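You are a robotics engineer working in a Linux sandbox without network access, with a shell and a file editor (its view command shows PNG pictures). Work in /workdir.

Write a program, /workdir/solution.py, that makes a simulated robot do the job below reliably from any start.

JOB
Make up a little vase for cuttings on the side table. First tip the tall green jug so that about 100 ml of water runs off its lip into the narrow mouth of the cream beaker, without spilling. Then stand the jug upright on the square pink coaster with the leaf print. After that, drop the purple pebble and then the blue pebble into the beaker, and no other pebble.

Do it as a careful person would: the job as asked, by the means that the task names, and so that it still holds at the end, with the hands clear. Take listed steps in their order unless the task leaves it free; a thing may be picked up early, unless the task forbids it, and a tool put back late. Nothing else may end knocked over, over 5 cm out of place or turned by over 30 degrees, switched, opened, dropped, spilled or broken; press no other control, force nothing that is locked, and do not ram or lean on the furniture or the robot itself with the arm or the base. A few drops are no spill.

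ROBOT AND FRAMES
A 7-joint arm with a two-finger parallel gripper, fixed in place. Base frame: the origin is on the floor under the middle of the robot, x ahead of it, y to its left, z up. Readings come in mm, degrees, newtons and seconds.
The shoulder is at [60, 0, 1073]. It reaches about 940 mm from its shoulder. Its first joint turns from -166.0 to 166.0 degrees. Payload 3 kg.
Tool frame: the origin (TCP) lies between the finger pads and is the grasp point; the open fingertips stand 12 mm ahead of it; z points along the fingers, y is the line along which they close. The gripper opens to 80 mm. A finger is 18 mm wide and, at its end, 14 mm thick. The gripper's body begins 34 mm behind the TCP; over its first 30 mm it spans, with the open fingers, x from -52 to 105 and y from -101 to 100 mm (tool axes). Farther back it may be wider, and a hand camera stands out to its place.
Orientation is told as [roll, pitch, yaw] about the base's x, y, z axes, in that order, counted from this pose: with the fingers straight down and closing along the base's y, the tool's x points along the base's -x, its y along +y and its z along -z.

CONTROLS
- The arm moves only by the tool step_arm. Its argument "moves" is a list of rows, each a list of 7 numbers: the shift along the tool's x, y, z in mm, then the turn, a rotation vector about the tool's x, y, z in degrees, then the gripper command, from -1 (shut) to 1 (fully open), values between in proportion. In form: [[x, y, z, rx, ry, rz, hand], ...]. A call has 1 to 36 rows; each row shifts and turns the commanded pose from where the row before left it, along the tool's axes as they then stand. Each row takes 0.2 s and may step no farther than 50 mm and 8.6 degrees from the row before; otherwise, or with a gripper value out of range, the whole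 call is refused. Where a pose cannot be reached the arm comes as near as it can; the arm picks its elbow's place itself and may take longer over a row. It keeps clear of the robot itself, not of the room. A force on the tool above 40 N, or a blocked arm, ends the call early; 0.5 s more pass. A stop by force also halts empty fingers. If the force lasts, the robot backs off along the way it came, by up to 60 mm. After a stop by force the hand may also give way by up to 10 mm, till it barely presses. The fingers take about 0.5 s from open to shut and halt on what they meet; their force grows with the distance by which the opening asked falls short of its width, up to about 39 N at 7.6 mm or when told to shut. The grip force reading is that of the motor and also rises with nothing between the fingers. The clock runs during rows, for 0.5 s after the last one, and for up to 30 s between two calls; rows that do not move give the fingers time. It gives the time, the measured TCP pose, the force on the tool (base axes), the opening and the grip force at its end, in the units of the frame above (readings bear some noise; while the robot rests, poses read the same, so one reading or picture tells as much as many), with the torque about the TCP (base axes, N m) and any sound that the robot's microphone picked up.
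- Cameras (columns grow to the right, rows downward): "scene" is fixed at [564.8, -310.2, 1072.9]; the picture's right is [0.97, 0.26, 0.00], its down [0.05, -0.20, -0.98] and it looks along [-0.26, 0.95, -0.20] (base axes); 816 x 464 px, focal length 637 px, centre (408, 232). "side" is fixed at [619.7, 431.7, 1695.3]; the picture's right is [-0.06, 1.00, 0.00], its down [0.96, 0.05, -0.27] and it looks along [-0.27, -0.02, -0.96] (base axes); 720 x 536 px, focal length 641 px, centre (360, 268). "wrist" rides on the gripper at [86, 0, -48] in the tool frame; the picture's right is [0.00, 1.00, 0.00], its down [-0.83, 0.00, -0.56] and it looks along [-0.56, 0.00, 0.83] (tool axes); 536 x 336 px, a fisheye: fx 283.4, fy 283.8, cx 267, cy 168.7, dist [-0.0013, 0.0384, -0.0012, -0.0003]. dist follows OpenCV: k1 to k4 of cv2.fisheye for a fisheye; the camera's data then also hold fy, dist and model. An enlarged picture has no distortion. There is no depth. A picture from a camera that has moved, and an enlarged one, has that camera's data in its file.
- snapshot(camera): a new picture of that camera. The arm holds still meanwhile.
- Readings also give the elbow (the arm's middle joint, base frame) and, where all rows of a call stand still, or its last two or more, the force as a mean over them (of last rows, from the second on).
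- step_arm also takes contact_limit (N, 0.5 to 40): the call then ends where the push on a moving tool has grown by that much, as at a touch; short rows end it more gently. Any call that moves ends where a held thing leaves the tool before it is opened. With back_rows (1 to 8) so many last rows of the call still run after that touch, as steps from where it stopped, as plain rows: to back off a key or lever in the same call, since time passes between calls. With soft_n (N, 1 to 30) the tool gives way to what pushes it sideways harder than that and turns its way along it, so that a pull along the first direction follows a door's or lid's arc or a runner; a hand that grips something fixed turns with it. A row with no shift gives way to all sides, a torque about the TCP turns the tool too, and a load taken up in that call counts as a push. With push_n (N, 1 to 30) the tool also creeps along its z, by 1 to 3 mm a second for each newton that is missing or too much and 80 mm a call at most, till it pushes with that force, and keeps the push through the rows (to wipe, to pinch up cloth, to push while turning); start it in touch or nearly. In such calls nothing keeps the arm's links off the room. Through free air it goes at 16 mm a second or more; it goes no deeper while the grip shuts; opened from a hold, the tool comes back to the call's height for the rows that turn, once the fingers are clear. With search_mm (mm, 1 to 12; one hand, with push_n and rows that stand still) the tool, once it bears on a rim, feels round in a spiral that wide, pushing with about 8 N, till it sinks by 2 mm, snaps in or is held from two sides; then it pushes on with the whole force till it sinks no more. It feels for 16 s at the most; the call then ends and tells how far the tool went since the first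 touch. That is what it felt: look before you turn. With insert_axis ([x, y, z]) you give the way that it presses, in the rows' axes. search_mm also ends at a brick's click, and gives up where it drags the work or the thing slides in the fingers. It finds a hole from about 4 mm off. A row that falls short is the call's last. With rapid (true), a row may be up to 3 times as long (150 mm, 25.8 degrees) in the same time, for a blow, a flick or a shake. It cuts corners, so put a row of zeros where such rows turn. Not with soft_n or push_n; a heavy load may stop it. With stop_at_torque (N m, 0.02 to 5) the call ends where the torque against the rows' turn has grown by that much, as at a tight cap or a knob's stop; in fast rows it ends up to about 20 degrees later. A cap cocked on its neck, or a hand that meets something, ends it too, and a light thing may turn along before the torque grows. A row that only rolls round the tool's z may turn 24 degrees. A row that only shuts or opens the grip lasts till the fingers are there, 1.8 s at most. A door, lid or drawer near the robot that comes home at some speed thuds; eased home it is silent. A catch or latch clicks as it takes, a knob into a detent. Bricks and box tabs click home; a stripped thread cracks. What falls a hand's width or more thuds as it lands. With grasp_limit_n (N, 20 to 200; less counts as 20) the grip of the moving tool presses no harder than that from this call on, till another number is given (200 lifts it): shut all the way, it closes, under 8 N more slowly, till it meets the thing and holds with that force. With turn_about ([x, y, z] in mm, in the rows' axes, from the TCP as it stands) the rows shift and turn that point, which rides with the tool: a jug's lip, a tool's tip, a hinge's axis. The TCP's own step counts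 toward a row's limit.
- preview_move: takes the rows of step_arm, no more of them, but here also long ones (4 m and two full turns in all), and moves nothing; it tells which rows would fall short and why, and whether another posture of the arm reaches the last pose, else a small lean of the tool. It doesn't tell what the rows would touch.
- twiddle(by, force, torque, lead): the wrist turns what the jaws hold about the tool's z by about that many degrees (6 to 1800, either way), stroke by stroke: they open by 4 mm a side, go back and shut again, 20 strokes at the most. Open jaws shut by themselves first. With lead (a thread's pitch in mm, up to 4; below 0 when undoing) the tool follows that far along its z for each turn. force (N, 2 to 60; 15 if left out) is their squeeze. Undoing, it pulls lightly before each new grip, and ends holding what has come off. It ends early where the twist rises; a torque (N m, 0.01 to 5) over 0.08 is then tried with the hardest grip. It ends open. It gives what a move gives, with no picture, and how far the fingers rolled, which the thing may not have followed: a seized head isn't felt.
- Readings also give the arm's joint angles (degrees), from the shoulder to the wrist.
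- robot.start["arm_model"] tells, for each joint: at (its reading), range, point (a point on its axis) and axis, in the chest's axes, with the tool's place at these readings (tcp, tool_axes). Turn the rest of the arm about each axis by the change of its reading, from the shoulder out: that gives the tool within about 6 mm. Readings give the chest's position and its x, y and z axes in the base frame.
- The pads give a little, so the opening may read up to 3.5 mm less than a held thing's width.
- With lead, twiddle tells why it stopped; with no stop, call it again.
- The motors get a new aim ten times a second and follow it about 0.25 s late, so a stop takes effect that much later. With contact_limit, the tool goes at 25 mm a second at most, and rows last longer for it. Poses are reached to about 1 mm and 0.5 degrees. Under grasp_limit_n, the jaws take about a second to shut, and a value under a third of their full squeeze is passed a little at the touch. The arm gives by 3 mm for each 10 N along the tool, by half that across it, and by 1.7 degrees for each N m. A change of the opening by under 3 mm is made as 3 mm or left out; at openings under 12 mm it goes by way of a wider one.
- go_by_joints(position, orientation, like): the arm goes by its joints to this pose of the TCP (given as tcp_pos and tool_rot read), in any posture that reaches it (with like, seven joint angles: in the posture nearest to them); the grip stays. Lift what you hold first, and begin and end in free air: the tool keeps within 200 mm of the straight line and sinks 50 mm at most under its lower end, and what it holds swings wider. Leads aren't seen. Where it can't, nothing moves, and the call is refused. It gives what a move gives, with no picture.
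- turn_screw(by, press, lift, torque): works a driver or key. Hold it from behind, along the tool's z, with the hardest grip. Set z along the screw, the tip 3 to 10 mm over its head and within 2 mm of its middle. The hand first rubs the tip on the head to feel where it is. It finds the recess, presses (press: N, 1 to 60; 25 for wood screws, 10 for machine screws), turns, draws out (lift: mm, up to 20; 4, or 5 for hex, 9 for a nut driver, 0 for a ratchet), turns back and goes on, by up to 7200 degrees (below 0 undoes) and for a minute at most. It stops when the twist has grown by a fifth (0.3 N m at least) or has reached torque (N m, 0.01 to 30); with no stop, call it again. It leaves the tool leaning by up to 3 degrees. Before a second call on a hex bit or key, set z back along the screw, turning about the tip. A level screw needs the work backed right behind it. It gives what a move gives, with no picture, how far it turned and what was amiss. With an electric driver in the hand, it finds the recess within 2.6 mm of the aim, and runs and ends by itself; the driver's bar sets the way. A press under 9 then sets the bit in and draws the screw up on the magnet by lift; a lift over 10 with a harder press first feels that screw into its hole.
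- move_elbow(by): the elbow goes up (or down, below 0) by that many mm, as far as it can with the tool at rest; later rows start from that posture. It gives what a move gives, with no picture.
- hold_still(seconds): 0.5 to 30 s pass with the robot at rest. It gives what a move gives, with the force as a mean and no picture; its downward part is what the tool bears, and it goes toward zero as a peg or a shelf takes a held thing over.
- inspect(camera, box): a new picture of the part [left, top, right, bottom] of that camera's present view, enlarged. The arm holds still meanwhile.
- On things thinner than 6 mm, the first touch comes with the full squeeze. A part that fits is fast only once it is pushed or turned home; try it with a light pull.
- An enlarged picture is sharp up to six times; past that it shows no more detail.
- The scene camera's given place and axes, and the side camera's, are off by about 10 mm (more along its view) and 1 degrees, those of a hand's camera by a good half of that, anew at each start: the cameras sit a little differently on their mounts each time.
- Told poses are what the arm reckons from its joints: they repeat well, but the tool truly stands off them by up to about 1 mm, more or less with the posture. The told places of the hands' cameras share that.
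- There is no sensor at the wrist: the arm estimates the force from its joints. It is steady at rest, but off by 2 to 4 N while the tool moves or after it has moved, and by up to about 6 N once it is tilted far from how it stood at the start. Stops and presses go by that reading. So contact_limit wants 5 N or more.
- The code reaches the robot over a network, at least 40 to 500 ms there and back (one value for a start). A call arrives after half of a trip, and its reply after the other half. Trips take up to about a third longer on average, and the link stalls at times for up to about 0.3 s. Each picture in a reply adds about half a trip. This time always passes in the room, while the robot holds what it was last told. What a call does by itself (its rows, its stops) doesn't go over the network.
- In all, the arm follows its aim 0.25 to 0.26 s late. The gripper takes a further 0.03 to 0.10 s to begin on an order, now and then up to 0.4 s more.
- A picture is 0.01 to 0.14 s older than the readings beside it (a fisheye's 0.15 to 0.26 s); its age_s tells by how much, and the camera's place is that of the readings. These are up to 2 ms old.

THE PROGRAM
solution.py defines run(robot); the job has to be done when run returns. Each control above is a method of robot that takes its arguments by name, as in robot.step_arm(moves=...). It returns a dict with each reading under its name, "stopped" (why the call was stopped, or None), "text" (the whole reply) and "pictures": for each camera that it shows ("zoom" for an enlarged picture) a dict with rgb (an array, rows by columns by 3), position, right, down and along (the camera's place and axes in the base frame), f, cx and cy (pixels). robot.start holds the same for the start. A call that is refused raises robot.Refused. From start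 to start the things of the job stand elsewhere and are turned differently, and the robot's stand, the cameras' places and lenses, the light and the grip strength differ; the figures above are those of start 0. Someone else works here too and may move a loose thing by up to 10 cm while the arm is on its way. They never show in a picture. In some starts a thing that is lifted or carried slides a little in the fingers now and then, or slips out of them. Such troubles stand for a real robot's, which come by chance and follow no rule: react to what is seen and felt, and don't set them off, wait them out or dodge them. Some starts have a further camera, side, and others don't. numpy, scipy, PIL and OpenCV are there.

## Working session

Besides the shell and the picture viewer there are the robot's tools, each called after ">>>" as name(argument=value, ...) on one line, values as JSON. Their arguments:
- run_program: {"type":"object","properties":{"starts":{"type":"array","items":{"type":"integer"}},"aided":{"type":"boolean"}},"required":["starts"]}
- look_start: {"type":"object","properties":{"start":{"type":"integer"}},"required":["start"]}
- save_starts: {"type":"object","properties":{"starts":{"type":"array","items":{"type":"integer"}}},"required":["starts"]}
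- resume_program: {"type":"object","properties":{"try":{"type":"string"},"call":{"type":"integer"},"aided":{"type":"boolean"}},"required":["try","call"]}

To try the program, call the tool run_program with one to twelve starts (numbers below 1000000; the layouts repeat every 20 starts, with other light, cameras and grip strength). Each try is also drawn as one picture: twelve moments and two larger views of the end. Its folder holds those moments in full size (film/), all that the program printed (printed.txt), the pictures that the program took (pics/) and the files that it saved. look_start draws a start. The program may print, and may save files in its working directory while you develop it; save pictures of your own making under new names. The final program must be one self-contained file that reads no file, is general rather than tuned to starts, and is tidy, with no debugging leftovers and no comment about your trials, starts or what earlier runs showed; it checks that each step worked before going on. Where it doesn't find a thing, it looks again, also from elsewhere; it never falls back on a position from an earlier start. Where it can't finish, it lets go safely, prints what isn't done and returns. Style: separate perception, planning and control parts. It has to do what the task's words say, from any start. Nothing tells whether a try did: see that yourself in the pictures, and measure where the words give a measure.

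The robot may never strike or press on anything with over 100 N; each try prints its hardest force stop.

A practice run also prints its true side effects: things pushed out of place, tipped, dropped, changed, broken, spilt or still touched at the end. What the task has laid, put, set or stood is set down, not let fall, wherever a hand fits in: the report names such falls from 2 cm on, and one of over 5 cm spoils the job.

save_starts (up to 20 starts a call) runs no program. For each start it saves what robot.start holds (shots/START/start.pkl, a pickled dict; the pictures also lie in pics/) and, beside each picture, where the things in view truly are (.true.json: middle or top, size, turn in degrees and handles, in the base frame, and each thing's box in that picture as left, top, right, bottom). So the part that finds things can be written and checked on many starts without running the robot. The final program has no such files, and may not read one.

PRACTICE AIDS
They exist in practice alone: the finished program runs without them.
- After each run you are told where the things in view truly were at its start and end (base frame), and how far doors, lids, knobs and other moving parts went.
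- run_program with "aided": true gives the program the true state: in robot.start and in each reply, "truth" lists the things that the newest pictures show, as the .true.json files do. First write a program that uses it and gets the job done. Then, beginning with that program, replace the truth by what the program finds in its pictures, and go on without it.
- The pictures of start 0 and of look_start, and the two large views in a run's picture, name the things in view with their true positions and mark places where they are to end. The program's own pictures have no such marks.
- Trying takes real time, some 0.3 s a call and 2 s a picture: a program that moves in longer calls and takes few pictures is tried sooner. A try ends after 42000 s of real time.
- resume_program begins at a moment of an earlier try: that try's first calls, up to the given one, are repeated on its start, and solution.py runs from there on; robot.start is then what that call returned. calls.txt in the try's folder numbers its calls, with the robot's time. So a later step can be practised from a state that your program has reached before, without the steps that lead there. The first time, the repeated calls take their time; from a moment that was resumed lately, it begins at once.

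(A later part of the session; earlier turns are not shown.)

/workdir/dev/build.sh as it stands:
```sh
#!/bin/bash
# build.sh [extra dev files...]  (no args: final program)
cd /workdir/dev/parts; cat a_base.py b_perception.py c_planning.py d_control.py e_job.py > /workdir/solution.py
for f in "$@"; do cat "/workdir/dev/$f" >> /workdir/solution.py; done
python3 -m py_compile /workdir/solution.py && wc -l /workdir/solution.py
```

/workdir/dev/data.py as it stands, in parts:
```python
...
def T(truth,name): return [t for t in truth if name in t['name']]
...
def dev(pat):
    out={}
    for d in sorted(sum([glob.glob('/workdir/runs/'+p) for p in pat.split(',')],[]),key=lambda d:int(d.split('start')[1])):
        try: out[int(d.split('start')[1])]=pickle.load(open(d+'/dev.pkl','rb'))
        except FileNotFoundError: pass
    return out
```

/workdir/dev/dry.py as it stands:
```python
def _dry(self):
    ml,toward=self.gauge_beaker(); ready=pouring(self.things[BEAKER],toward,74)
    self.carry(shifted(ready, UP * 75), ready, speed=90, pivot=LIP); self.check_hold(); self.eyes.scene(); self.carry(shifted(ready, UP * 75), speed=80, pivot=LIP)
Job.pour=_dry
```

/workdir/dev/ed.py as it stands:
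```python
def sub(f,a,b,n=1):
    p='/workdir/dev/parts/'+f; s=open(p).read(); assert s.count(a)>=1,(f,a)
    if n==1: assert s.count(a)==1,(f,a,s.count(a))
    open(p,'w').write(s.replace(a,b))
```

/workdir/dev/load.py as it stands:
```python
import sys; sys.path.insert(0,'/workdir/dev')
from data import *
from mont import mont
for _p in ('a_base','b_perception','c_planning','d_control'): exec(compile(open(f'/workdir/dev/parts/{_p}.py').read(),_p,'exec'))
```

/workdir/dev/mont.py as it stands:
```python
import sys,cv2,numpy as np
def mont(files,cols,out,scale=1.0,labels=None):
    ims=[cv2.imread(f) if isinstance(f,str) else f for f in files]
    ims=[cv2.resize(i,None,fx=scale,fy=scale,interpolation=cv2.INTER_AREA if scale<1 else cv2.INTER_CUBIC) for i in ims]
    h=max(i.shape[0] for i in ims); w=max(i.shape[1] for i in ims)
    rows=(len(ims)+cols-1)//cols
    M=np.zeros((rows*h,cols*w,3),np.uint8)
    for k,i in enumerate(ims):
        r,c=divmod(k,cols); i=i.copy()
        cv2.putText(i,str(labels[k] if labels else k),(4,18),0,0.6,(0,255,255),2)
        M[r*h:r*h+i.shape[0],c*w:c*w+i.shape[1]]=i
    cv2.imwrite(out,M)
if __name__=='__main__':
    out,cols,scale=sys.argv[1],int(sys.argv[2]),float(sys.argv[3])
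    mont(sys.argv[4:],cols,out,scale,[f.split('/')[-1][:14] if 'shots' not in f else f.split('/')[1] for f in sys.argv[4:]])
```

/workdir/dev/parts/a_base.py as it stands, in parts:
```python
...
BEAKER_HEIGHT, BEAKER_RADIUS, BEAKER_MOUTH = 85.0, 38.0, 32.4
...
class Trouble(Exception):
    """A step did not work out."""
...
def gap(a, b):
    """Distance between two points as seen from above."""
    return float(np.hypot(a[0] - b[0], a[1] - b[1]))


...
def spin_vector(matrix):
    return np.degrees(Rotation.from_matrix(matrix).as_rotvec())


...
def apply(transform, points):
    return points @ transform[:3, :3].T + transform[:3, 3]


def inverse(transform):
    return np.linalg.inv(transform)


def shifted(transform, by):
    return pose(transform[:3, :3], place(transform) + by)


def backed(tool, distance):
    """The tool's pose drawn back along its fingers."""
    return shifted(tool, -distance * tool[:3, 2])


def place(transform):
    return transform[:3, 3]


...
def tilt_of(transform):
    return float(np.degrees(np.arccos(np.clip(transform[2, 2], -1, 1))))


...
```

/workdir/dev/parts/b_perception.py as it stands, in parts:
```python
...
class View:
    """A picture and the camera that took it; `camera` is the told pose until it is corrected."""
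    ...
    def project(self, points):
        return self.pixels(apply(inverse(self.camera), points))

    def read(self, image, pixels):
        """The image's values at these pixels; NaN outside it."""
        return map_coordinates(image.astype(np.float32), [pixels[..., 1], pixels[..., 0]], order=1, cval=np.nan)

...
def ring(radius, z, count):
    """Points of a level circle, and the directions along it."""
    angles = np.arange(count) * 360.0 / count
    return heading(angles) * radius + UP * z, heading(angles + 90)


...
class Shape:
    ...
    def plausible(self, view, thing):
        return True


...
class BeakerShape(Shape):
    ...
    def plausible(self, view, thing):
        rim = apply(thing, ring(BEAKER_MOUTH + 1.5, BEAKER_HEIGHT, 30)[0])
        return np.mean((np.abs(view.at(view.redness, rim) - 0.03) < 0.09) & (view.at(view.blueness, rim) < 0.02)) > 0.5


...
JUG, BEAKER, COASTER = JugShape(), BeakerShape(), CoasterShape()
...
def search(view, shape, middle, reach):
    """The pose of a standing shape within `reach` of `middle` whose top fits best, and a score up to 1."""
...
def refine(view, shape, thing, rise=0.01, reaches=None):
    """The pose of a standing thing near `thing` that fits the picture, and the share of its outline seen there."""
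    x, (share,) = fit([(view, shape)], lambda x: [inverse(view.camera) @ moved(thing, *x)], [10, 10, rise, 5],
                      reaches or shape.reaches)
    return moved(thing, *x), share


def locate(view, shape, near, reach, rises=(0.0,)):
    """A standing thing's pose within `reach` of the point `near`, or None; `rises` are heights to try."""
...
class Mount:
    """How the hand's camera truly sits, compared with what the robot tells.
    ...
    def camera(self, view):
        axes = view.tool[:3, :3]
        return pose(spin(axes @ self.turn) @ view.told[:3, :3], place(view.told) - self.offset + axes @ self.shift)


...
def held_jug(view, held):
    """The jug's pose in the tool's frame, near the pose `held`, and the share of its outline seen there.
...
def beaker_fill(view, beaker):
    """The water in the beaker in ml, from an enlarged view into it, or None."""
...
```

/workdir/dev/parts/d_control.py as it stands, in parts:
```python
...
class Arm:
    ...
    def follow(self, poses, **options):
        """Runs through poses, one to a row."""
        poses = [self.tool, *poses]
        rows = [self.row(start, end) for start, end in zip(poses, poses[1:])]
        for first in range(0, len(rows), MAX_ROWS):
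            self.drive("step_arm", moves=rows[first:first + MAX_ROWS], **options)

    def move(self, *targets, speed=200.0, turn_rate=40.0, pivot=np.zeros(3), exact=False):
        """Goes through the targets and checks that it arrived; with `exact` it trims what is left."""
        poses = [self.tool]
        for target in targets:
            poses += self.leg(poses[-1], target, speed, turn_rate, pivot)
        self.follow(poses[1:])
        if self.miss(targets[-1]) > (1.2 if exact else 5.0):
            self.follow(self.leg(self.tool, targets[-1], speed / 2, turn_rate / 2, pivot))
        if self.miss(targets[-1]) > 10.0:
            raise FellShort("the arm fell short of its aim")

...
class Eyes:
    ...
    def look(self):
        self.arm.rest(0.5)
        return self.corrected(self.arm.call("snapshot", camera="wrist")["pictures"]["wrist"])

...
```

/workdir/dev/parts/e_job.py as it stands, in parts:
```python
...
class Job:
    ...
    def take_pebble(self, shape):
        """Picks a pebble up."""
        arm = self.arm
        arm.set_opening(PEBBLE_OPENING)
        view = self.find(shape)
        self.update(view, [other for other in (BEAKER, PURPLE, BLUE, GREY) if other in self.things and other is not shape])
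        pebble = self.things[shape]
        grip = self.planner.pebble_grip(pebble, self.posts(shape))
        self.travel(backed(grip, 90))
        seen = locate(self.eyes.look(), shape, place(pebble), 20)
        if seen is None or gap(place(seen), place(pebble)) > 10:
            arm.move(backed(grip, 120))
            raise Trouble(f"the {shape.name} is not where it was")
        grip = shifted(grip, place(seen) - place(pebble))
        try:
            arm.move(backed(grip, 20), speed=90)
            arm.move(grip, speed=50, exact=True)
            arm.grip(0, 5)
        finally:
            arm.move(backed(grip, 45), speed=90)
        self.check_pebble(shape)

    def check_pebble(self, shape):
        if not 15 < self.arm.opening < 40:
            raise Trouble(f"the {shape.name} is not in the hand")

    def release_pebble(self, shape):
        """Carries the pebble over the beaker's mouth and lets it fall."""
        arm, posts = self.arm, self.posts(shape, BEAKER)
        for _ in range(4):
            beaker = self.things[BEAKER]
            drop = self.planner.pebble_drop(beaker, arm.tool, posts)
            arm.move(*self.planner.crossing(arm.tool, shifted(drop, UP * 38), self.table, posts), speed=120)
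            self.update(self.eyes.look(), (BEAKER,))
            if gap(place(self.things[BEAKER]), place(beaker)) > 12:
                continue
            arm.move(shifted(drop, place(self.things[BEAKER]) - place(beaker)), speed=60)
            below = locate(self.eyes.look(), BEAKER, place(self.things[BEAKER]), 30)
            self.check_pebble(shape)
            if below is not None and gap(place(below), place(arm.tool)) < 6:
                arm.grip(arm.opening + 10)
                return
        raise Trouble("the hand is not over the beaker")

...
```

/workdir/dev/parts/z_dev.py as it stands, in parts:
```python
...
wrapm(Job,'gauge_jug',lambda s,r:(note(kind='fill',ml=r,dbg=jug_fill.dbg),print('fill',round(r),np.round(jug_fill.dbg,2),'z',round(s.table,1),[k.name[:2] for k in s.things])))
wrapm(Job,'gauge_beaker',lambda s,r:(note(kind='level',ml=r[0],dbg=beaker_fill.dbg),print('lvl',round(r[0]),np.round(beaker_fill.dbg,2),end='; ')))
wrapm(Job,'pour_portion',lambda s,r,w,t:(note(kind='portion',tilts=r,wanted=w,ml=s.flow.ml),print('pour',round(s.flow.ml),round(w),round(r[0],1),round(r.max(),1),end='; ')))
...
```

>>> run_program(starts=[0,5,11], aided=true)

```text
start 0: the program ran to its end; ended at 352 s after 261 calls; force stops 0; side effects: none; picture: runs/025_start0/film.png
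truly, at the start (base frame, mm): enamel jug middle [512.0, 413.0, 805.0], turned 135.0 degrees; stoneware beaker middle [415.0, 521.0, 732.0], turned 84.0 degrees; printed coaster middle [647.0, 566.0, 692.0], turned -70.0 degrees; polished pebble middle [340.0, 421.0, 699.0], turned -94.0 degrees; polished pebble middle [286.0, 482.0, 699.0], turned 102.0 degrees
truly, at the end (base frame, mm): enamel jug middle [633.0, 541.0, 810.0], turned 149.0 degrees; stoneware beaker middle [415.0, 521.0, 732.0], turned 83.0 degrees; printed coaster middle [647.0, 567.0, 692.0], turned -70.0 degrees; polished pebble middle [338.0, 421.0, 699.0], turned -101.0 degrees; polished pebble middle [286.0, 482.0, 699.0], turned 102.0 degrees; polished pebble middle [460.0, 672.0, 699.0], turned -135.0 degrees; side table middle [489.0, 517.0, 347.0], turned -135.0 degrees
fill 222 [10.67  0.07 29.04  0.06] z 690.5 ['pi', 'cr', 'gr', 'pu', 'bl', 'gr']
lvl 0 [3.402e+01 1.000e-02]; stand [  0.86   1.77 192.  ]
trouble@ drop_pebble/release_pebble 150 the hand is not over the beaker
trouble@ drop_pebble/release_pebble 198 the hand is not over the beaker
trouble@ drop_pebble/release_pebble 246 the hand is not over the beaker
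trouble@ drop_pebble/release_pebble 294 the hand is not over the beaker
trouble@ drop_pebble/release_pebble 342 the hand is not over the beaker
trouble@ drop_pebble 350 the hand is not over the beaker
Stopped, because the hand is not over the beaker. Not done: drop the purple pebble into the beaker; drop the blue pebble into the beaker.
t 351.6 F 39.6

start 5: the program ran to its end; ended at 391 s after 235 calls; force stops 0; side effects: none; picture: runs/025_start5/film.png
truly, at the start (base frame, mm): enamel jug middle [461.0, 220.0, 805.0], turned 135.0 degrees; stoneware beaker middle [358.0, 422.0, 732.0], turned -144.0 degrees; printed coaster middle [597.0, 334.0, 692.0], turned 132.0 degrees; polished pebble middle [417.0, 359.0, 699.0], turned -55.0 degrees; polished pebble middle [276.0, 284.0, 699.0], turned 47.0 degrees; polished pebble middle [409.0, 479.0, 699.0], turned -135.0 degrees
truly, at the end (base frame, mm): enamel jug middle [584.0, 313.0, 810.0], turned 150.0 degrees; stoneware beaker middle [358.0, 422.0, 732.0], turned -144.0 degrees; printed coaster middle [597.0, 334.0, 692.0], turned 132.0 degrees; polished pebble middle [409.0, 287.0, 699.0], turned -53.0 degrees; polished pebble middle [276.0, 284.0, 699.0], turned 47.0 degrees; polished pebble middle [409.0, 479.0, 699.0], turned -135.0 degrees; side table middle [437.0, 324.0, 347.0], turned -135.0 degrees
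fill 211 [11.26  0.16 28.66  0.07] z 689.2 ['gr', 'pi', 'cr', 'pu', 'bl', 'gr']
lvl 0 [2.969e+01 1.000e-02]; stand [  0.87   2.55 140.  ]
trouble@ drop_pebble/take_pebble/check_pebble 148 the purple pebble is not in the hand
trouble@ drop_pebble/release_pebble 199 the hand is not over the beaker
trouble@ drop_pebble/release_pebble 258 the hand is not over the beaker
trouble@ drop_pebble/release_pebble 320 the hand is not over the beaker
trouble@ drop_pebble/release_pebble 379 the hand is not over the beaker
trouble@ drop_pebble 388 the hand is not over the beaker
Stopped, because the hand is not over the beaker. Not done: drop the purple pebble into the beaker; drop the blue pebble into the beaker.
t 390.3 F 33.4

start 11: the program ran to its end; ended at 407 s after 275 calls; force stops 0; side effects: none; picture: runs/025_start11/film.png
truly, at the start (base frame, mm): enamel jug middle [511.0, 386.0, 805.0], turned -131.0 degrees; stoneware beaker middle [399.0, 522.0, 732.0], turned -167.0 degrees; printed coaster middle [618.0, 570.0, 692.0], turned -70.0 degrees; polished pebble middle [478.0, 580.0, 699.0], turned -137.0 degrees; polished pebble middle [310.0, 435.0, 699.0], turned 71.0 degrees
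truly, at the end (base frame, mm): enamel jug middle [612.0, 545.0, 810.0], turned 165.0 degrees; stoneware beaker middle [399.0, 522.0, 732.0], turned -167.0 degrees; printed coaster middle [618.0, 570.0, 692.0], turned -70.0 degrees; polished pebble middle [480.0, 583.0, 699.0], turned -139.0 degrees; polished pebble middle [310.0, 435.0, 699.0], turned 71.0 degrees; polished pebble middle [451.0, 662.0, 699.0], turned -135.0 degrees; side table middle [479.0, 507.0, 347.0], turned -135.0 degrees
truly, parts that move: radiator valve turns from 0 (shut) to 270 (open) degrees: 0 at the start, 0 to 0 on the way, 0 at the end
fill 180 [ 9.25  0.11 24.07  0.05] z 689.7 ['pi', 'cr', 'gr', 'pu', 'bl', 'gr']
lvl 0 [1.961e+01 1.000e-02]; stand [  0.8    1.27 124.  ]
trouble@ drop_pebble/release_pebble 181 the hand is not over the beaker
trouble@ drop_pebble/release_pebble 235 the hand is not over the beaker
trouble@ drop_pebble/release_pebble 289 the hand is not over the beaker
trouble@ drop_pebble/release_pebble 342 the hand is not over the beaker
trouble@ drop_pebble/release_pebble 395 the hand is not over the beaker
trouble@ drop_pebble 404 the hand is not over the beaker
Stopped, because the hand is not over the beaker. Not done: drop the purple pebble into the beaker; drop the blue pebble into the beaker.
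t 406.5 F 44.8
```

```bash
cd /workdir && cat > tmp/b.py <<'EOF'
exec(open('/workdir/dev/load.py').read())
from PIL import Image
def V(e):
    v=View(e['pic'],e['tool'],e['cast']); v.camera=Mount(**e['mount']).camera(v); return v
ims=[]
for s,(L,N) in dev('025*').items():
    es=[e for e in L if 'release' in e['tag']][:2]+[e for e in L if 'take_pebble' in e['tag']][1:2]
    for e in es:
        v=V(e); im=e['pic']['rgb'].copy(); b=e['things']['cream beaker']
        for p in v.project(apply(b,ring(BEAKER_MOUTH,85,40)[0])): cv2.circle(im,tuple(int(x) for x in p),1,(255,0,0),-1)
        th,sc=search(v,BEAKER,place(b),30); th2,sh=refine(v,BEAKER,th)
        print(s,e['tag'],place(e['tool']),place(b),round(sc,2),round(sh,2),place(th2),BEAKER.plausible(v,th2))
        ims.append(im)
Image.fromarray(np.vstack([np.hstack(ims[i:i+3]) for i in (0,3,6)])).save('/workdir/tmp/m.png')
EOF
python3 tmp/b.py; cat >> dev/load.py <<'EOF'
from PIL import Image
def V(e):
    v=View(e['pic'],e['tool'],e['cast']); v.camera=Mount(**e['mount']).camera(v); return v
def sheet(ims,n,name='m',size=None):
    if size: ims=[cv2.resize(i,size,interpolation=cv2.INTER_AREA) for i in ims]
    ims=list(ims)+[np.zeros_like(ims[0])]*(-len(ims)%n)
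    Image.fromarray(np.vstack([np.hstack(ims[i:i+n]) for i in range(0,len(ims),n)]).astype(np.uint8)).save(f'/workdir/tmp/{name}.png')
def dots(im,pts,c=(255,0,0),r=1):
    for p in pts.reshape(-1,2):
        if np.isfinite(p).all() and np.abs(p).max()<1e4: cv2.circle(im,tuple(int(round(x)) for x in p),r,c,-1)
EOF
```

```text
0 drop_pebble/release_pebble [415.7 521.1 830.2] [415.5 520.9 690.2] 0.91 1.0 [415.1 521.1 690.2] True
0 drop_pebble/release_pebble [415.2 520.9 792.1] [415.1 521.1 690.2] 0.52 0.35 [415.7 520.  690.2] True
0 drop_pebble/take_pebble [340.8 419.8 795.1] [415.5 520.9 690.2] 0.18 0.24 [382.9 497.7 690.2] False
5 drop_pebble/release_pebble [358.8 421.6 829.2] [357.8 420.9 689.7] 0.89 0.92 [358.  421.3 689.7] True
5 drop_pebble/release_pebble [358.1 421.3 791.7] [358.  421.3 689.7] 0.53 0.38 [358.1 420.7 689.7] True
5 drop_pebble/take_pebble [415.7 332.5 792.7] [357.5 420.8 689.7] 0.55 0.58 [357.3 423.5 689.7] True
11 drop_pebble/release_pebble [399.1 521.6 831.1] [398.6 521.8 690. ] 0.98 1.0 [398.7 522.3 690. ] True
11 drop_pebble/release_pebble [398.7 522.8 791.6] [398.7 522.3 690. ] 0.72 0.52 [398.7 522.2 690. ] True
11 drop_pebble/take_pebble [478.4 579.7 794.8] [398.6 521.8 690. ] 0.02 0.0 [426.6 537.8 690. ] False
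```

View /workdir/tmp/m.png

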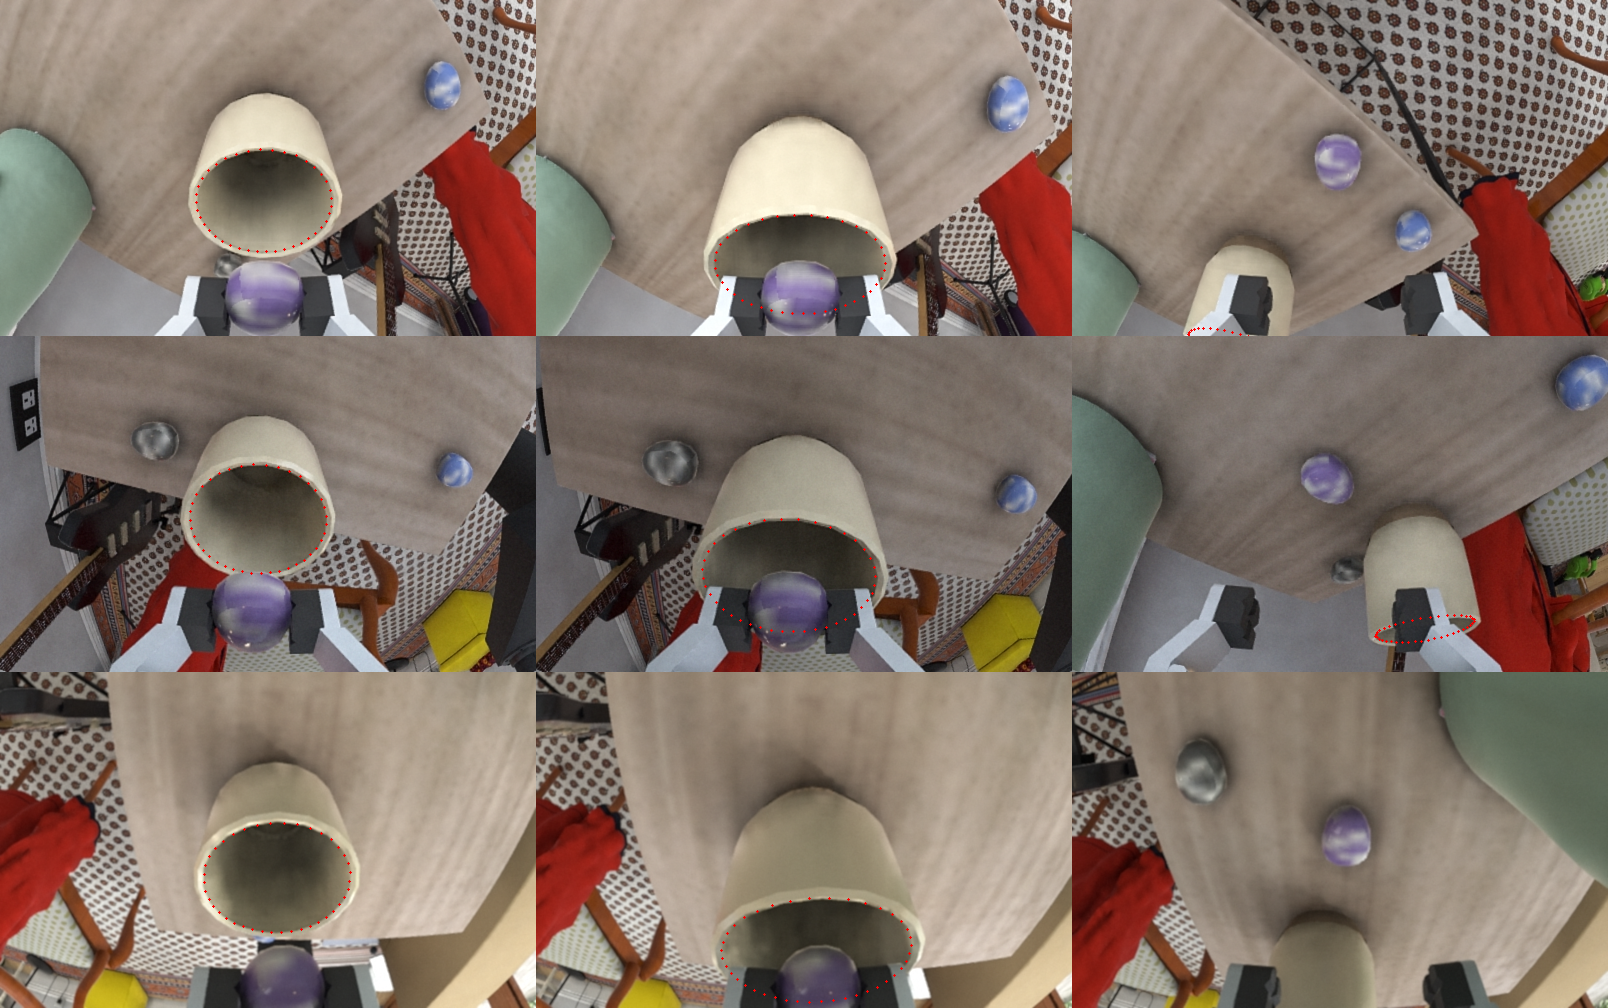

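```bash
cd /workdir && python3 - <<'EOF'
exec(open('dev/ed.py').read())
sub('e_job.py','''            below = locate(self.eyes.look(), BEAKER, place(self.things[BEAKER]), 30)
            self.check_pebble(shape)
            if below is not None and gap(place(below), place(arm.tool)) < 6:
''','''            below, score = search(self.eyes.look(), BEAKER, place(self.things[BEAKER]), 30)
            self.check_pebble(shape)
            if score > 0.25 and gap(place(below), place(arm.tool)) < 6:
''')
sub('e_job.py','''        seen = locate(self.eyes.look(), shape, place(pebble), 20)
        if seen is None or gap(place(seen), place(pebble)) > 10:
            arm.move(backed(grip, 120))
            raise Trouble(f"the {shape.name} is not where it was")
        grip = shifted(grip, place(seen) - place(pebble))
        try:
            arm.move(backed(grip, 20), speed=90)
            arm.move(grip, speed=50, exact=True)
            arm.grip(0, 5)
        finally:
            arm.move(backed(grip, 45), speed=90)
        self.check_pebble(shape)
''','''        try:
            seen = self.pebble_in_place(shape, self.eyes.look())
            grip = shifted(grip, seen - place(pebble))
            arm.move(backed(grip, 30), speed=90)
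            self.pebble_in_place(shape, self.eyes.look())
            arm.move(grip, speed=25, exact=True, contact_limit=15)
            arm.grip(0, 5)
        finally:
            arm.move(backed(grip, 45), speed=90)
        self.check_pebble(shape)

    def pebble_in_place(self, shape, view):
        """Checks that a pebble lies where it was; gives its place."""
        seen, share = refine(view, shape, self.things[shape], reaches=(10, 6, 4))
        if share < 0.4 or gap(place(seen), place(self.things[shape])) > 7:
            raise Trouble(f"the {shape.name} is not where it was")
        return place(seen)
''')
sub('d_control.py','''pivot=np.zeros(3), exact=False):''','''pivot=np.zeros(3), exact=False, **options):''')
sub('d_control.py','''        self.follow(poses[1:])
''','''        self.follow(poses[1:], **options)
''')
sub('d_control.py','''speed / 2, turn_rate / 2, pivot))''','''speed / 2, turn_rate / 2, pivot), **options)''')
sub('z_dev.py',"np.round(beaker_fill.dbg,2)","'%.1f %.2f'%beaker_fill.dbg")
EOF
dev/build.sh parts/z_dev.py dry.py
```

```text
1547 /workdir/solution.py
```

>>> run_program(starts=[1,2,3,4,6,7,8,9,10,12], aided=true)

```text
start 1: the program ran to its end; ended at 195 s after 121 calls; force stops 0; side effects: none; picture: runs/026_start1/film.png
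truly, at the start (base frame, mm): enamel jug middle [553.0, 356.0, 805.0], turned 115.0 degrees; stoneware beaker middle [458.0, 571.0, 732.0], turned -119.0 degrees; printed coaster middle [608.0, 614.0, 692.0], turned 57.0 degrees; polished pebble middle [387.0, 375.0, 699.0], turned -173.0 degrees; polished pebble middle [450.0, 461.0, 699.0], turned 169.0 degrees
truly, at the end (base frame, mm): enamel jug middle [597.0, 595.0, 810.0], turned 151.0 degrees; stoneware beaker middle [458.0, 572.0, 732.0], turned -120.0 degrees; printed coaster middle [608.0, 614.0, 692.0], turned 57.0 degrees; polished pebble middle [464.0, 563.0, 703.0], turned -164.0 degrees; polished pebble middle [446.0, 587.0, 710.0], turned -38.0 degrees; polished pebble middle [503.0, 644.0, 699.0], turned -135.0 degrees; side table middle [531.0, 489.0, 347.0], turned -135.0 degrees
fill 188 [10.85  0.08 26.39  0.07] z 690.3 ['pi', 'cr', 'gr', 'pu', 'bl', 'gr']
lvl 0 16.3 0.01; stand [ 0.85  5.12 52.  ]
The job is done.
t 195.1 F 41.1

start 2: the program ran to its end; ended at 176 s after 120 calls; force stops 0; side effects: none; picture: runs/026_start2/film.png
truly, at the start (base frame, mm): enamel jug middle [546.0, 364.0, 805.0], turned 135.0 degrees; stoneware beaker middle [451.0, 487.0, 732.0], turned 99.0 degrees; printed coaster middle [657.0, 520.0, 692.0], turned -28.0 degrees; polished pebble middle [386.0, 407.0, 699.0], turned -89.0 degrees; polished pebble middle [352.0, 460.0, 699.0], turned -138.0 degrees
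truly, at the end (base frame, mm): enamel jug middle [641.0, 497.0, 810.0], turned 146.0 degrees; stoneware beaker middle [451.0, 485.0, 732.0], turned 99.0 degrees; printed coaster middle [657.0, 520.0, 692.0], turned -28.0 degrees; polished pebble middle [456.0, 496.0, 708.0], turned -104.0 degrees; polished pebble middle [452.0, 467.0, 710.0], turned 141.0 degrees; polished pebble middle [494.0, 623.0, 699.0], turned -135.0 degrees; side table middle [522.0, 467.0, 347.0], turned -135.0 degrees
fill 185 [10.41  0.12 25.66  0.07] z 689.3 ['pi', 'cr', 'gr', 'pu', 'bl', 'gr']
lvl 0 31.3 0.00; stand [  0.83   0.7  204.  ]
The job is done.
t 175.4 F 39.3

start 3: the program ran to its end; ended at 179 s after 121 calls; force stops 0; side effects: none; picture: runs/026_start3/film.png
truly, at the start (base frame, mm): enamel jug middle [693.0, -5.0, 805.0], turned 90.0 degrees; stoneware beaker middle [743.0, 200.0, 732.0], turned -44.0 degrees; printed coaster middle [887.0, 135.0, 692.0], turned -87.0 degrees; polished pebble middle [649.0, 95.0, 699.0], turned -22.0 degrees; polished pebble middle [640.0, 220.0, 699.0], turned 23.0 degrees
truly, at the end (base frame, mm): enamel jug middle [863.0, 127.0, 810.0], turned 114.0 degrees; stoneware beaker middle [743.0, 200.0, 732.0], turned -45.0 degrees; printed coaster middle [887.0, 135.0, 692.0], turned -87.0 degrees; polished pebble middle [752.0, 208.0, 703.0], turned -45.0 degrees; polished pebble middle [733.0, 191.0, 707.0], turned -45.0 degrees; polished pebble middle [840.0, 215.0, 699.0], turned -180.0 degrees; clip tuner button middle [1020.0, 478.0, 1008.0], slid to -0.0 (shut 0.0, open 3.0); side table middle [750.0, 85.0, 347.0], turned 180.0 degrees
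truly, parts that move: clip tuner button slides from 0 (shut) to 3 (open) mm: -0 at the start, -0 to -0 on the way, -0 at the end
fill 190 [10.43  0.1  26.11  0.07] z 689.2 ['pi', 'cr', 'gr', 'pu', 'bl', 'gr']
lvl 0 23.2 0.01; stand [0.84 3.44 4.  ]
The job is done.
t 179.0 F 41.6

start 4: the program ran to its end; ended at 302 s after 164 calls; force stops 0; side effects: none; picture: runs/026_start4/film.png
truly, at the start (base frame, mm): enamel jug middle [468.0, 284.0, 805.0], turned -41.0 degrees; stoneware beaker middle [413.0, 498.0, 732.0], turned -135.0 degrees; printed coaster middle [595.0, 468.0, 692.0], turned 24.0 degrees; polished pebble middle [393.0, 406.0, 699.0], turned 7.0 degrees; polished pebble middle [266.0, 361.0, 699.0], turned 39.0 degrees
truly, at the end (base frame, mm): enamel jug middle [586.0, 443.0, 810.0], turned 162.0 degrees; stoneware beaker middle [413.0, 498.0, 732.0], turned -135.0 degrees; printed coaster middle [594.0, 468.0, 692.0], turned 24.0 degrees; polished pebble middle [408.0, 490.0, 703.0], turned 25.0 degrees; polished pebble middle [424.0, 509.0, 712.0], turned 88.0 degrees; polished pebble middle [438.0, 580.0, 699.0], turned -135.0 degrees; side table middle [467.0, 424.0, 347.0], turned -135.0 degrees
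fill 215 [10.02  0.09 27.79  0.09] z 689.9 ['pi', 'cr', 'gr', 'pu', 'bl', 'gr']
lvl 0 12.0 0.01; stand [0.86 0.95 4.  ]
trouble@ drop_pebble/take_pebble/pebble_grip 260 there is no room to take the pebble
trouble@ drop_pebble/take_pebble/find 288 the blue pebble is not to be seen
trouble@ drop_pebble/take_pebble/pebble_grip 293 there is no room to take the pebble
trouble@ drop_pebble/take_pebble/pebble_grip 298 there is no room to take the pebble
trouble@ drop_pebble 298 there is no room to take the pebble
Stopped, because there is no room to take the pebble. Not done: drop the blue pebble into the beaker.
t 301.3 F 41.5

start 6: the program ran to its end; ended at 219 s after 144 calls; force stops 0; side effects: none; picture: runs/026_start6/film.png
truly, at the start (base frame, mm): enamel jug middle [526.0, 425.0, 805.0], turned -47.0 degrees; stoneware beaker middle [344.0, 610.0, 732.0], turned -142.0 degrees; printed coaster middle [594.0, 675.0, 692.0], turned -6.0 degrees; polished pebble middle [462.0, 540.0, 699.0], turned 3.0 degrees; polished pebble middle [384.0, 529.0, 699.0], turned 82.0 degrees
truly, at the end (base frame, mm): enamel jug middle [583.0, 650.0, 810.0], turned 157.0 degrees; stoneware beaker middle [343.0, 610.0, 732.0], turned -142.0 degrees; printed coaster middle [594.0, 675.0, 692.0], turned -6.0 degrees; polished pebble middle [343.0, 623.0, 704.0], turned -4.0 degrees; polished pebble middle [341.0, 599.0, 708.0], turned -33.0 degrees; polished pebble middle [469.0, 719.0, 699.0], turned -135.0 degrees
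fill 204 [ 9.95  0.08 26.82  0.08] z 689.5 ['pi', 'cr', 'gr', 'pu', 'bl', 'gr']
lvl 0 16.7 0.01; stand [  0.97   0.26 128.  ]
trouble@ drop_pebble/take_pebble/pebble_in_place 150 the purple pebble is not where it was
The job is done.
t 218.6 F 26.6

start 7: the program ran to its end; ended at 185 s after 137 calls; force stops 0; side effects: none; picture: runs/026_start7/film.png
truly, at the start (base frame, mm): enamel jug middle [469.0, 195.0, 805.0], turned -52.0 degrees; stoneware beaker middle [322.0, 418.0, 732.0], turned 36.0 degrees; printed coaster middle [537.0, 401.0, 692.0], turned -101.0 degrees; polished pebble middle [276.0, 241.0, 699.0], turned 160.0 degrees; polished pebble middle [325.0, 291.0, 699.0], turned -14.0 degrees; polished pebble middle [392.0, 463.0, 699.0], turned -135.0 degrees
truly, at the end (base frame, mm): enamel jug middle [522.0, 381.0, 810.0], turned 145.0 degrees; stoneware beaker middle [322.0, 418.0, 732.0], turned 36.0 degrees; printed coaster middle [537.0, 401.0, 692.0], turned -101.0 degrees; polished pebble middle [328.0, 405.0, 704.0], turned 35.0 degrees; polished pebble middle [318.0, 433.0, 706.0], turned 33.0 degrees; polished pebble middle [392.0, 463.0, 699.0], turned -135.0 degrees
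fill 218 [12.44  0.13 30.45  0.05] z 690.6 ['pi', 'gr', 'cr', 'pu', 'bl', 'gr']
lvl 0 17.8 0.01; stand [ 0.94  2.57 28.  ]
The job is done.
t 185.2 F 24.5

start 8: the program ran to its end; ended at 256 s after 160 calls; force stops 0; side effects: none; picture: runs/026_start8/film.png
truly, at the start (base frame, mm): enamel jug middle [644.0, 404.0, 805.0], turned 135.0 degrees; stoneware beaker middle [475.0, 543.0, 732.0], turned -115.0 degrees; printed coaster middle [739.0, 534.0, 692.0], turned 142.0 degrees; polished pebble middle [577.0, 478.0, 699.0], turned -65.0 degrees; polished pebble middle [484.0, 400.0, 699.0], turned -2.0 degrees
truly, at the end (base frame, mm): enamel jug middle [724.0, 515.0, 810.0], turned 141.0 degrees; stoneware beaker middle [475.0, 543.0, 732.0], turned -115.0 degrees; printed coaster middle [739.0, 534.0, 692.0], turned 142.0 degrees; polished pebble middle [462.0, 552.0, 707.0], turned -171.0 degrees; polished pebble middle [473.0, 529.0, 709.0], turned 34.0 degrees; polished pebble middle [593.0, 663.0, 699.0], turned -135.0 degrees
fill 172 [ 8.75  0.07 22.89  0.05] z 689.1 ['gr', 'pi', 'cr', 'pu', 'bl', 'gr']
lvl 0 11.4 0.01; stand [  0.88   4.1  136.  ]
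trouble@ drop_pebble/release_pebble 174 the hand is not over the beaker
The job is done.
t 255.8 F 42.7

start 9: the program ran to its end; ended at 168 s after 120 calls; force stops 0; side effects: none; picture: runs/026_start9/film.png
truly, at the start (base frame, mm): enamel jug middle [594.0, 283.0, 805.0], turned 135.0 degrees; stoneware beaker middle [471.0, 505.0, 732.0], turned -134.0 degrees; printed coaster middle [667.0, 480.0, 692.0], turned 153.0 degrees; polished pebble middle [503.0, 342.0, 699.0], turned -124.0 degrees; polished pebble middle [377.0, 388.0, 699.0], turned 22.0 degrees; polished pebble middle [542.0, 542.0, 699.0], turned -135.0 degrees
truly, at the end (base frame, mm): enamel jug middle [658.0, 456.0, 810.0], turned 158.0 degrees; stoneware beaker middle [471.0, 504.0, 732.0], turned -134.0 degrees; printed coaster middle [667.0, 480.0, 692.0], turned 153.0 degrees; polished pebble middle [469.0, 512.0, 703.0], turned -84.0 degrees; polished pebble middle [471.0, 485.0, 714.0], turned -13.0 degrees; polished pebble middle [542.0, 542.0, 699.0], turned -135.0 degrees; side table middle [570.0, 386.0, 347.0], turned -135.0 degrees
fill 189 [ 9.86  0.11 25.43  0.06] z 689.7 ['pi', 'gr', 'cr', 'pu', 'bl', 'gr']
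lvl 0 23.6 0.01; stand [ 0.88  0.42 12.  ]
The job is done.
t 167.9 F 41.4

start 10: the program ran to its end; ended at 169 s after 123 calls; force stops 0; side effects: none; picture: runs/026_start10/film.png
truly, at the start (base frame, mm): enamel jug middle [495.0, 254.0, 805.0], turned 135.0 degrees; stoneware beaker middle [366.0, 310.0, 732.0], turned -39.0 degrees; printed coaster middle [665.0, 375.0, 692.0], turned -6.0 degrees; polished pebble middle [419.0, 148.0, 699.0], turned -76.0 degrees; polished pebble middle [246.0, 327.0, 699.0], turned -93.0 degrees
truly, at the end (base frame, mm): enamel jug middle [646.0, 354.0, 810.0], turned 137.0 degrees; stoneware beaker middle [366.0, 310.0, 732.0], turned -39.0 degrees; printed coaster middle [665.0, 375.0, 692.0], turned -6.0 degrees; polished pebble middle [358.0, 319.0, 703.0], turned 43.0 degrees; polished pebble middle [371.0, 296.0, 706.0], turned -134.0 degrees; polished pebble middle [443.0, 513.0, 699.0], turned -135.0 degrees; side table middle [471.0, 358.0, 347.0], turned -135.0 degrees
fill 176 [10.13  0.1  24.64  0.09] z 690.2 ['pi', 'cr', 'gr', 'bl', 'gr', 'pu']
lvl 0 21.9 0.01; stand [0.91 1.58 0.  ]
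The job is done.
t 169.2 F 40.3

start 12: the program ran to its end; ended at 78 s after 60 calls; force stops 0; side effects: enamel jug tipped; spilled 232 ml or g; enamel jug was dropped, not set down; something was spilt; picture: runs/026_start12/film.png
truly, at the start (base frame, mm): enamel jug middle [625.0, 455.0, 805.0], turned 135.0 degrees; stoneware beaker middle [415.0, 571.0, 732.0], turned -165.0 degrees; printed coaster middle [701.0, 600.0, 692.0], turned 51.0 degrees; polished pebble middle [520.0, 658.0, 699.0], turned 49.0 degrees; polished pebble middle [555.0, 548.0, 699.0], turned 15.0 degrees
truly, at the end (base frame, mm): enamel jug middle [81.0, 365.0, 53.0], turned 153.0 degrees; stoneware beaker middle [418.0, 581.0, 732.0], turned -169.0 degrees; printed coaster middle [701.0, 600.0, 692.0], turned 51.0 degrees; polished pebble middle [520.0, 659.0, 699.0], turned 49.0 degrees; polished pebble middle [555.0, 548.0, 699.0], turned 15.0 degrees; polished pebble middle [573.0, 714.0, 699.0], turned -135.0 degrees
fill 198 [11.36  0.14 27.68  0.07] z 691.2 ['gr', 'pi', 'cr', 'pu', 'bl', 'gr']
lvl 0 20.7 0.00; STOP _dry/carry/move/follow/drive 75.2 stopped in row 4: the held thing left the tool; the commanded pose is now the measured one
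trouble@ _dry/carry/move/follow/drive 75 stopped in row 4: the held thing left the tool; the commanded pose is 
Stopped, because stopped in row 4: the held thing left the tool; the commanded pose is now the measured one. Not done: pour about 100 ml into the beaker; stand the jug on the coaster; drop the purple pebble into the beaker; drop the blue pebble into the beaker.
t 77.8 F 21.5
```

```bash
cd /workdir && cat > tmp/b.py <<'EOF'
exec(open('/workdir/dev/load.py').read())
D=dev('026*')
def tj(e):
    t=T(e['truth'] or [],'jug')
    return t[0] if t else None
for s in (12,7,6,2):
    L,N=D[s]; h0=None
    print('start',s)
    for e in L:
        if 'check_hold' in e['tag']:
            h,sh=held_jug(V(e),e['held'])
            if h0 is None: h0=e['held']
            d=h@inverse(h0); J=e['tool']@h
            print(' ',e['tag'][-34:].ljust(34),round(e['t']),e['opening'],e['force'],'tilt %.1f'%tilt_of(J),'rot(jug axes)',spin_vector(h0[:3,:3].T@h[:3,:3]),'grip pt',apply(inverse(h),np.zeros(3))-apply(inverse(h0),np.zeros(3)),'%.2f'%sh)
L,N=D[12]
sheet([e['pic']['rgb'] for e in L if 'check_hold' in e['tag'] or e['cam']=='scene'],3,size=(536,336))
print(T(L[-2]['truth'],'jug'))
EOF
python3 tmp/b.py
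```

```text
start 12
  take_jug/grip_handle/check_hold    55 11.9 21.5 tilt 0.8 rot(jug axes) [-0.1 -1.5  0.2] grip pt [ 0.2  0.1 -0.1] 0.85
  take_jug/check_hold                58 11.9 20.5 tilt 13.8 rot(jug axes) [-0.3 -1.2  0.3] grip pt [ 0.2  0.1 -0.1] 0.80
  take_jug/check_hold                62 11.9 20.7 tilt 30.5 rot(jug axes) [-0.4 -1.8  0.3] grip pt [ 0.3  0.1 -0.1] 0.88
  _dry/gauge_beaker/peek/check_hold  68 12.2 20.6 tilt 72.9 rot(jug axes) [-0.8 -0.7  0.3] grip pt [ 0.3  0.1 -0.1] 0.82
  _dry/check_hold                    73 13.3 21.0 tilt 70.9 rot(jug axes) [-4.4  2.6  0.6] grip pt [ 0.3  0.1 -0.2] 0.75
start 7
  take_jug/grip_handle/check_hold    80 11.8 23.4 tilt 0.4 rot(jug axes) [ 0.1 -0.5 -0.1] grip pt [-0.1 -0.   0.1] 0.81
  take_jug/check_hold                83 11.8 24.1 tilt 14.1 rot(jug axes) [ 0.  -0.5 -0.1] grip pt [-0.3 -0.   0.2] 0.85
  take_jug/check_hold                87 11.8 24.5 tilt 30.2 rot(jug axes) [ 0.2 -0.7 -0.1] grip pt [-0.3 -0.1  0.2] 0.88
  _dry/gauge_beaker/peek/check_hold  92 12.2 23.4 tilt 72.9 rot(jug axes) [ 0.1  0.4 -0.2] grip pt [-0.1 -0.1  0.1] 0.77
  _dry/check_hold                    96 12.2 24.0 tilt 73.5 rot(jug axes) [ 0.6  1.  -0.8] grip pt [-0.3 -0.3  0.1] 0.86
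  stand_jug/peek/check_hold          103 12.2 24.3 tilt 74.1 rot(jug axes) [ 0.7  1.  -0.8] grip pt [-0.4 -0.3  0.2] 0.86
  stand_jug/put_jug/check_hold       109 11.8 24.0 tilt 27.6 rot(jug axes) [ 0.9 -0.6 -1.2] grip pt [-0.1 -0.4  0.1] 0.82
  stand_jug/put_jug/check_hold       113 12.2 23.9 tilt 7.7 rot(jug axes) [ 0.6 -2.1 -1.3] grip pt [-0.1 -0.4  0.1] 0.88
start 6
  take_jug/grip_handle/check_hold    83 12.0 25.5 tilt 0.0 rot(jug axes) [-0.  -0.3  0. ] grip pt [ 0.  0. -0.] 0.79
  take_jug/check_hold                86 12.0 26.6 tilt 14.3 rot(jug axes) [ 0.1 -0.8 -0.3] grip pt [ 0.1 -0.1 -0. ] 0.82
  take_jug/check_hold                90 12.0 26.1 tilt 31.3 rot(jug axes) [-1.2 -1.8  2.8] grip pt [0.1 0.9 0. ] 0.77
  _dry/gauge_beaker/peek/check_hold  95 12.0 25.5 tilt 72.3 rot(jug axes) [-1.7 -0.4  2.9] grip pt [-0.   0.9  0.1] 0.75
  _dry/check_hold                    101 12.0 26.3 tilt 74.1 rot(jug axes) [-1.7 -0.2  2.2] grip pt [ 0.1  0.7 -0. ] 0.78
  stand_jug/peek/check_hold          108 12.0 26.0 tilt 73.9 rot(jug axes) [-1.5  0.1  2.4] grip pt [ 0.1  0.7 -0. ] 0.79
  stand_jug/put_jug/check_hold       114 12.0 25.7 tilt 27.6 rot(jug axes) [-1.2 -1.1  2.1] grip pt [ 0.2  0.7 -0. ] 0.81
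  stand_jug/put_jug/check_hold       119 12.2 26.4 tilt 6.7 rot(jug axes) [-0.7 -2.1  2.3] grip pt [ 0.2  0.8 -0. ] 0.66
start 2
  take_jug/grip_handle/check_hold    58 11.9 38.9 tilt 0.1 rot(jug axes) [-0.  -0.3  0.1] grip pt [ 0.  0. -0.] 0.84
  take_jug/check_hold                61 11.9 39.2 tilt 13.8 rot(jug axes) [ 0.  -0.3 -0.2] grip pt [ 0.1 -0.1 -0. ] 0.84
  take_jug/check_hold                65 11.9 39.1 tilt 30.6 rot(jug axes) [-0.1 -0.7 -0.1] grip pt [ 0.2 -0.  -0.1] 0.84
  _dry/gauge_beaker/peek/check_hold  70 11.9 38.6 tilt 73.3 rot(jug axes) [ 0.1 -0.3 -0.2] grip pt [ 0.2 -0.1 -0.1] 0.84
  _dry/check_hold                    76 11.9 39.1 tilt 74.2 rot(jug axes) [ 0.1 -0.2 -0. ] grip pt [ 0.2  0.  -0.1] 0.81
  stand_jug/peek/check_hold          83 11.9 39.3 tilt 73.8 rot(jug axes) [ 0.1  0.1 -0.2] grip pt [ 0.2 -0.1 -0.1] 0.84
  stand_jug/put_jug/check_hold       89 11.9 39.2 tilt 26.8 rot(jug axes) [-0.1 -0.7 -0.1] grip pt [ 0.3 -0.  -0.1] 0.84
  stand_jug/put_jug/check_hold       94 11.9 39.2 tilt 6.1 rot(jug axes) [-0.2 -0.9  0. ] grip pt [ 0.3  0.  -0.1] 0.84
[{'name': 'enamel jug', 'centre': [368.0, 436.0, 845.0], 'size': [130.0, 183.0, 230.0], 'yaw': 159.0, 'tilt': 69, 'foot_top_z': [717.0, 973.0]}]
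```

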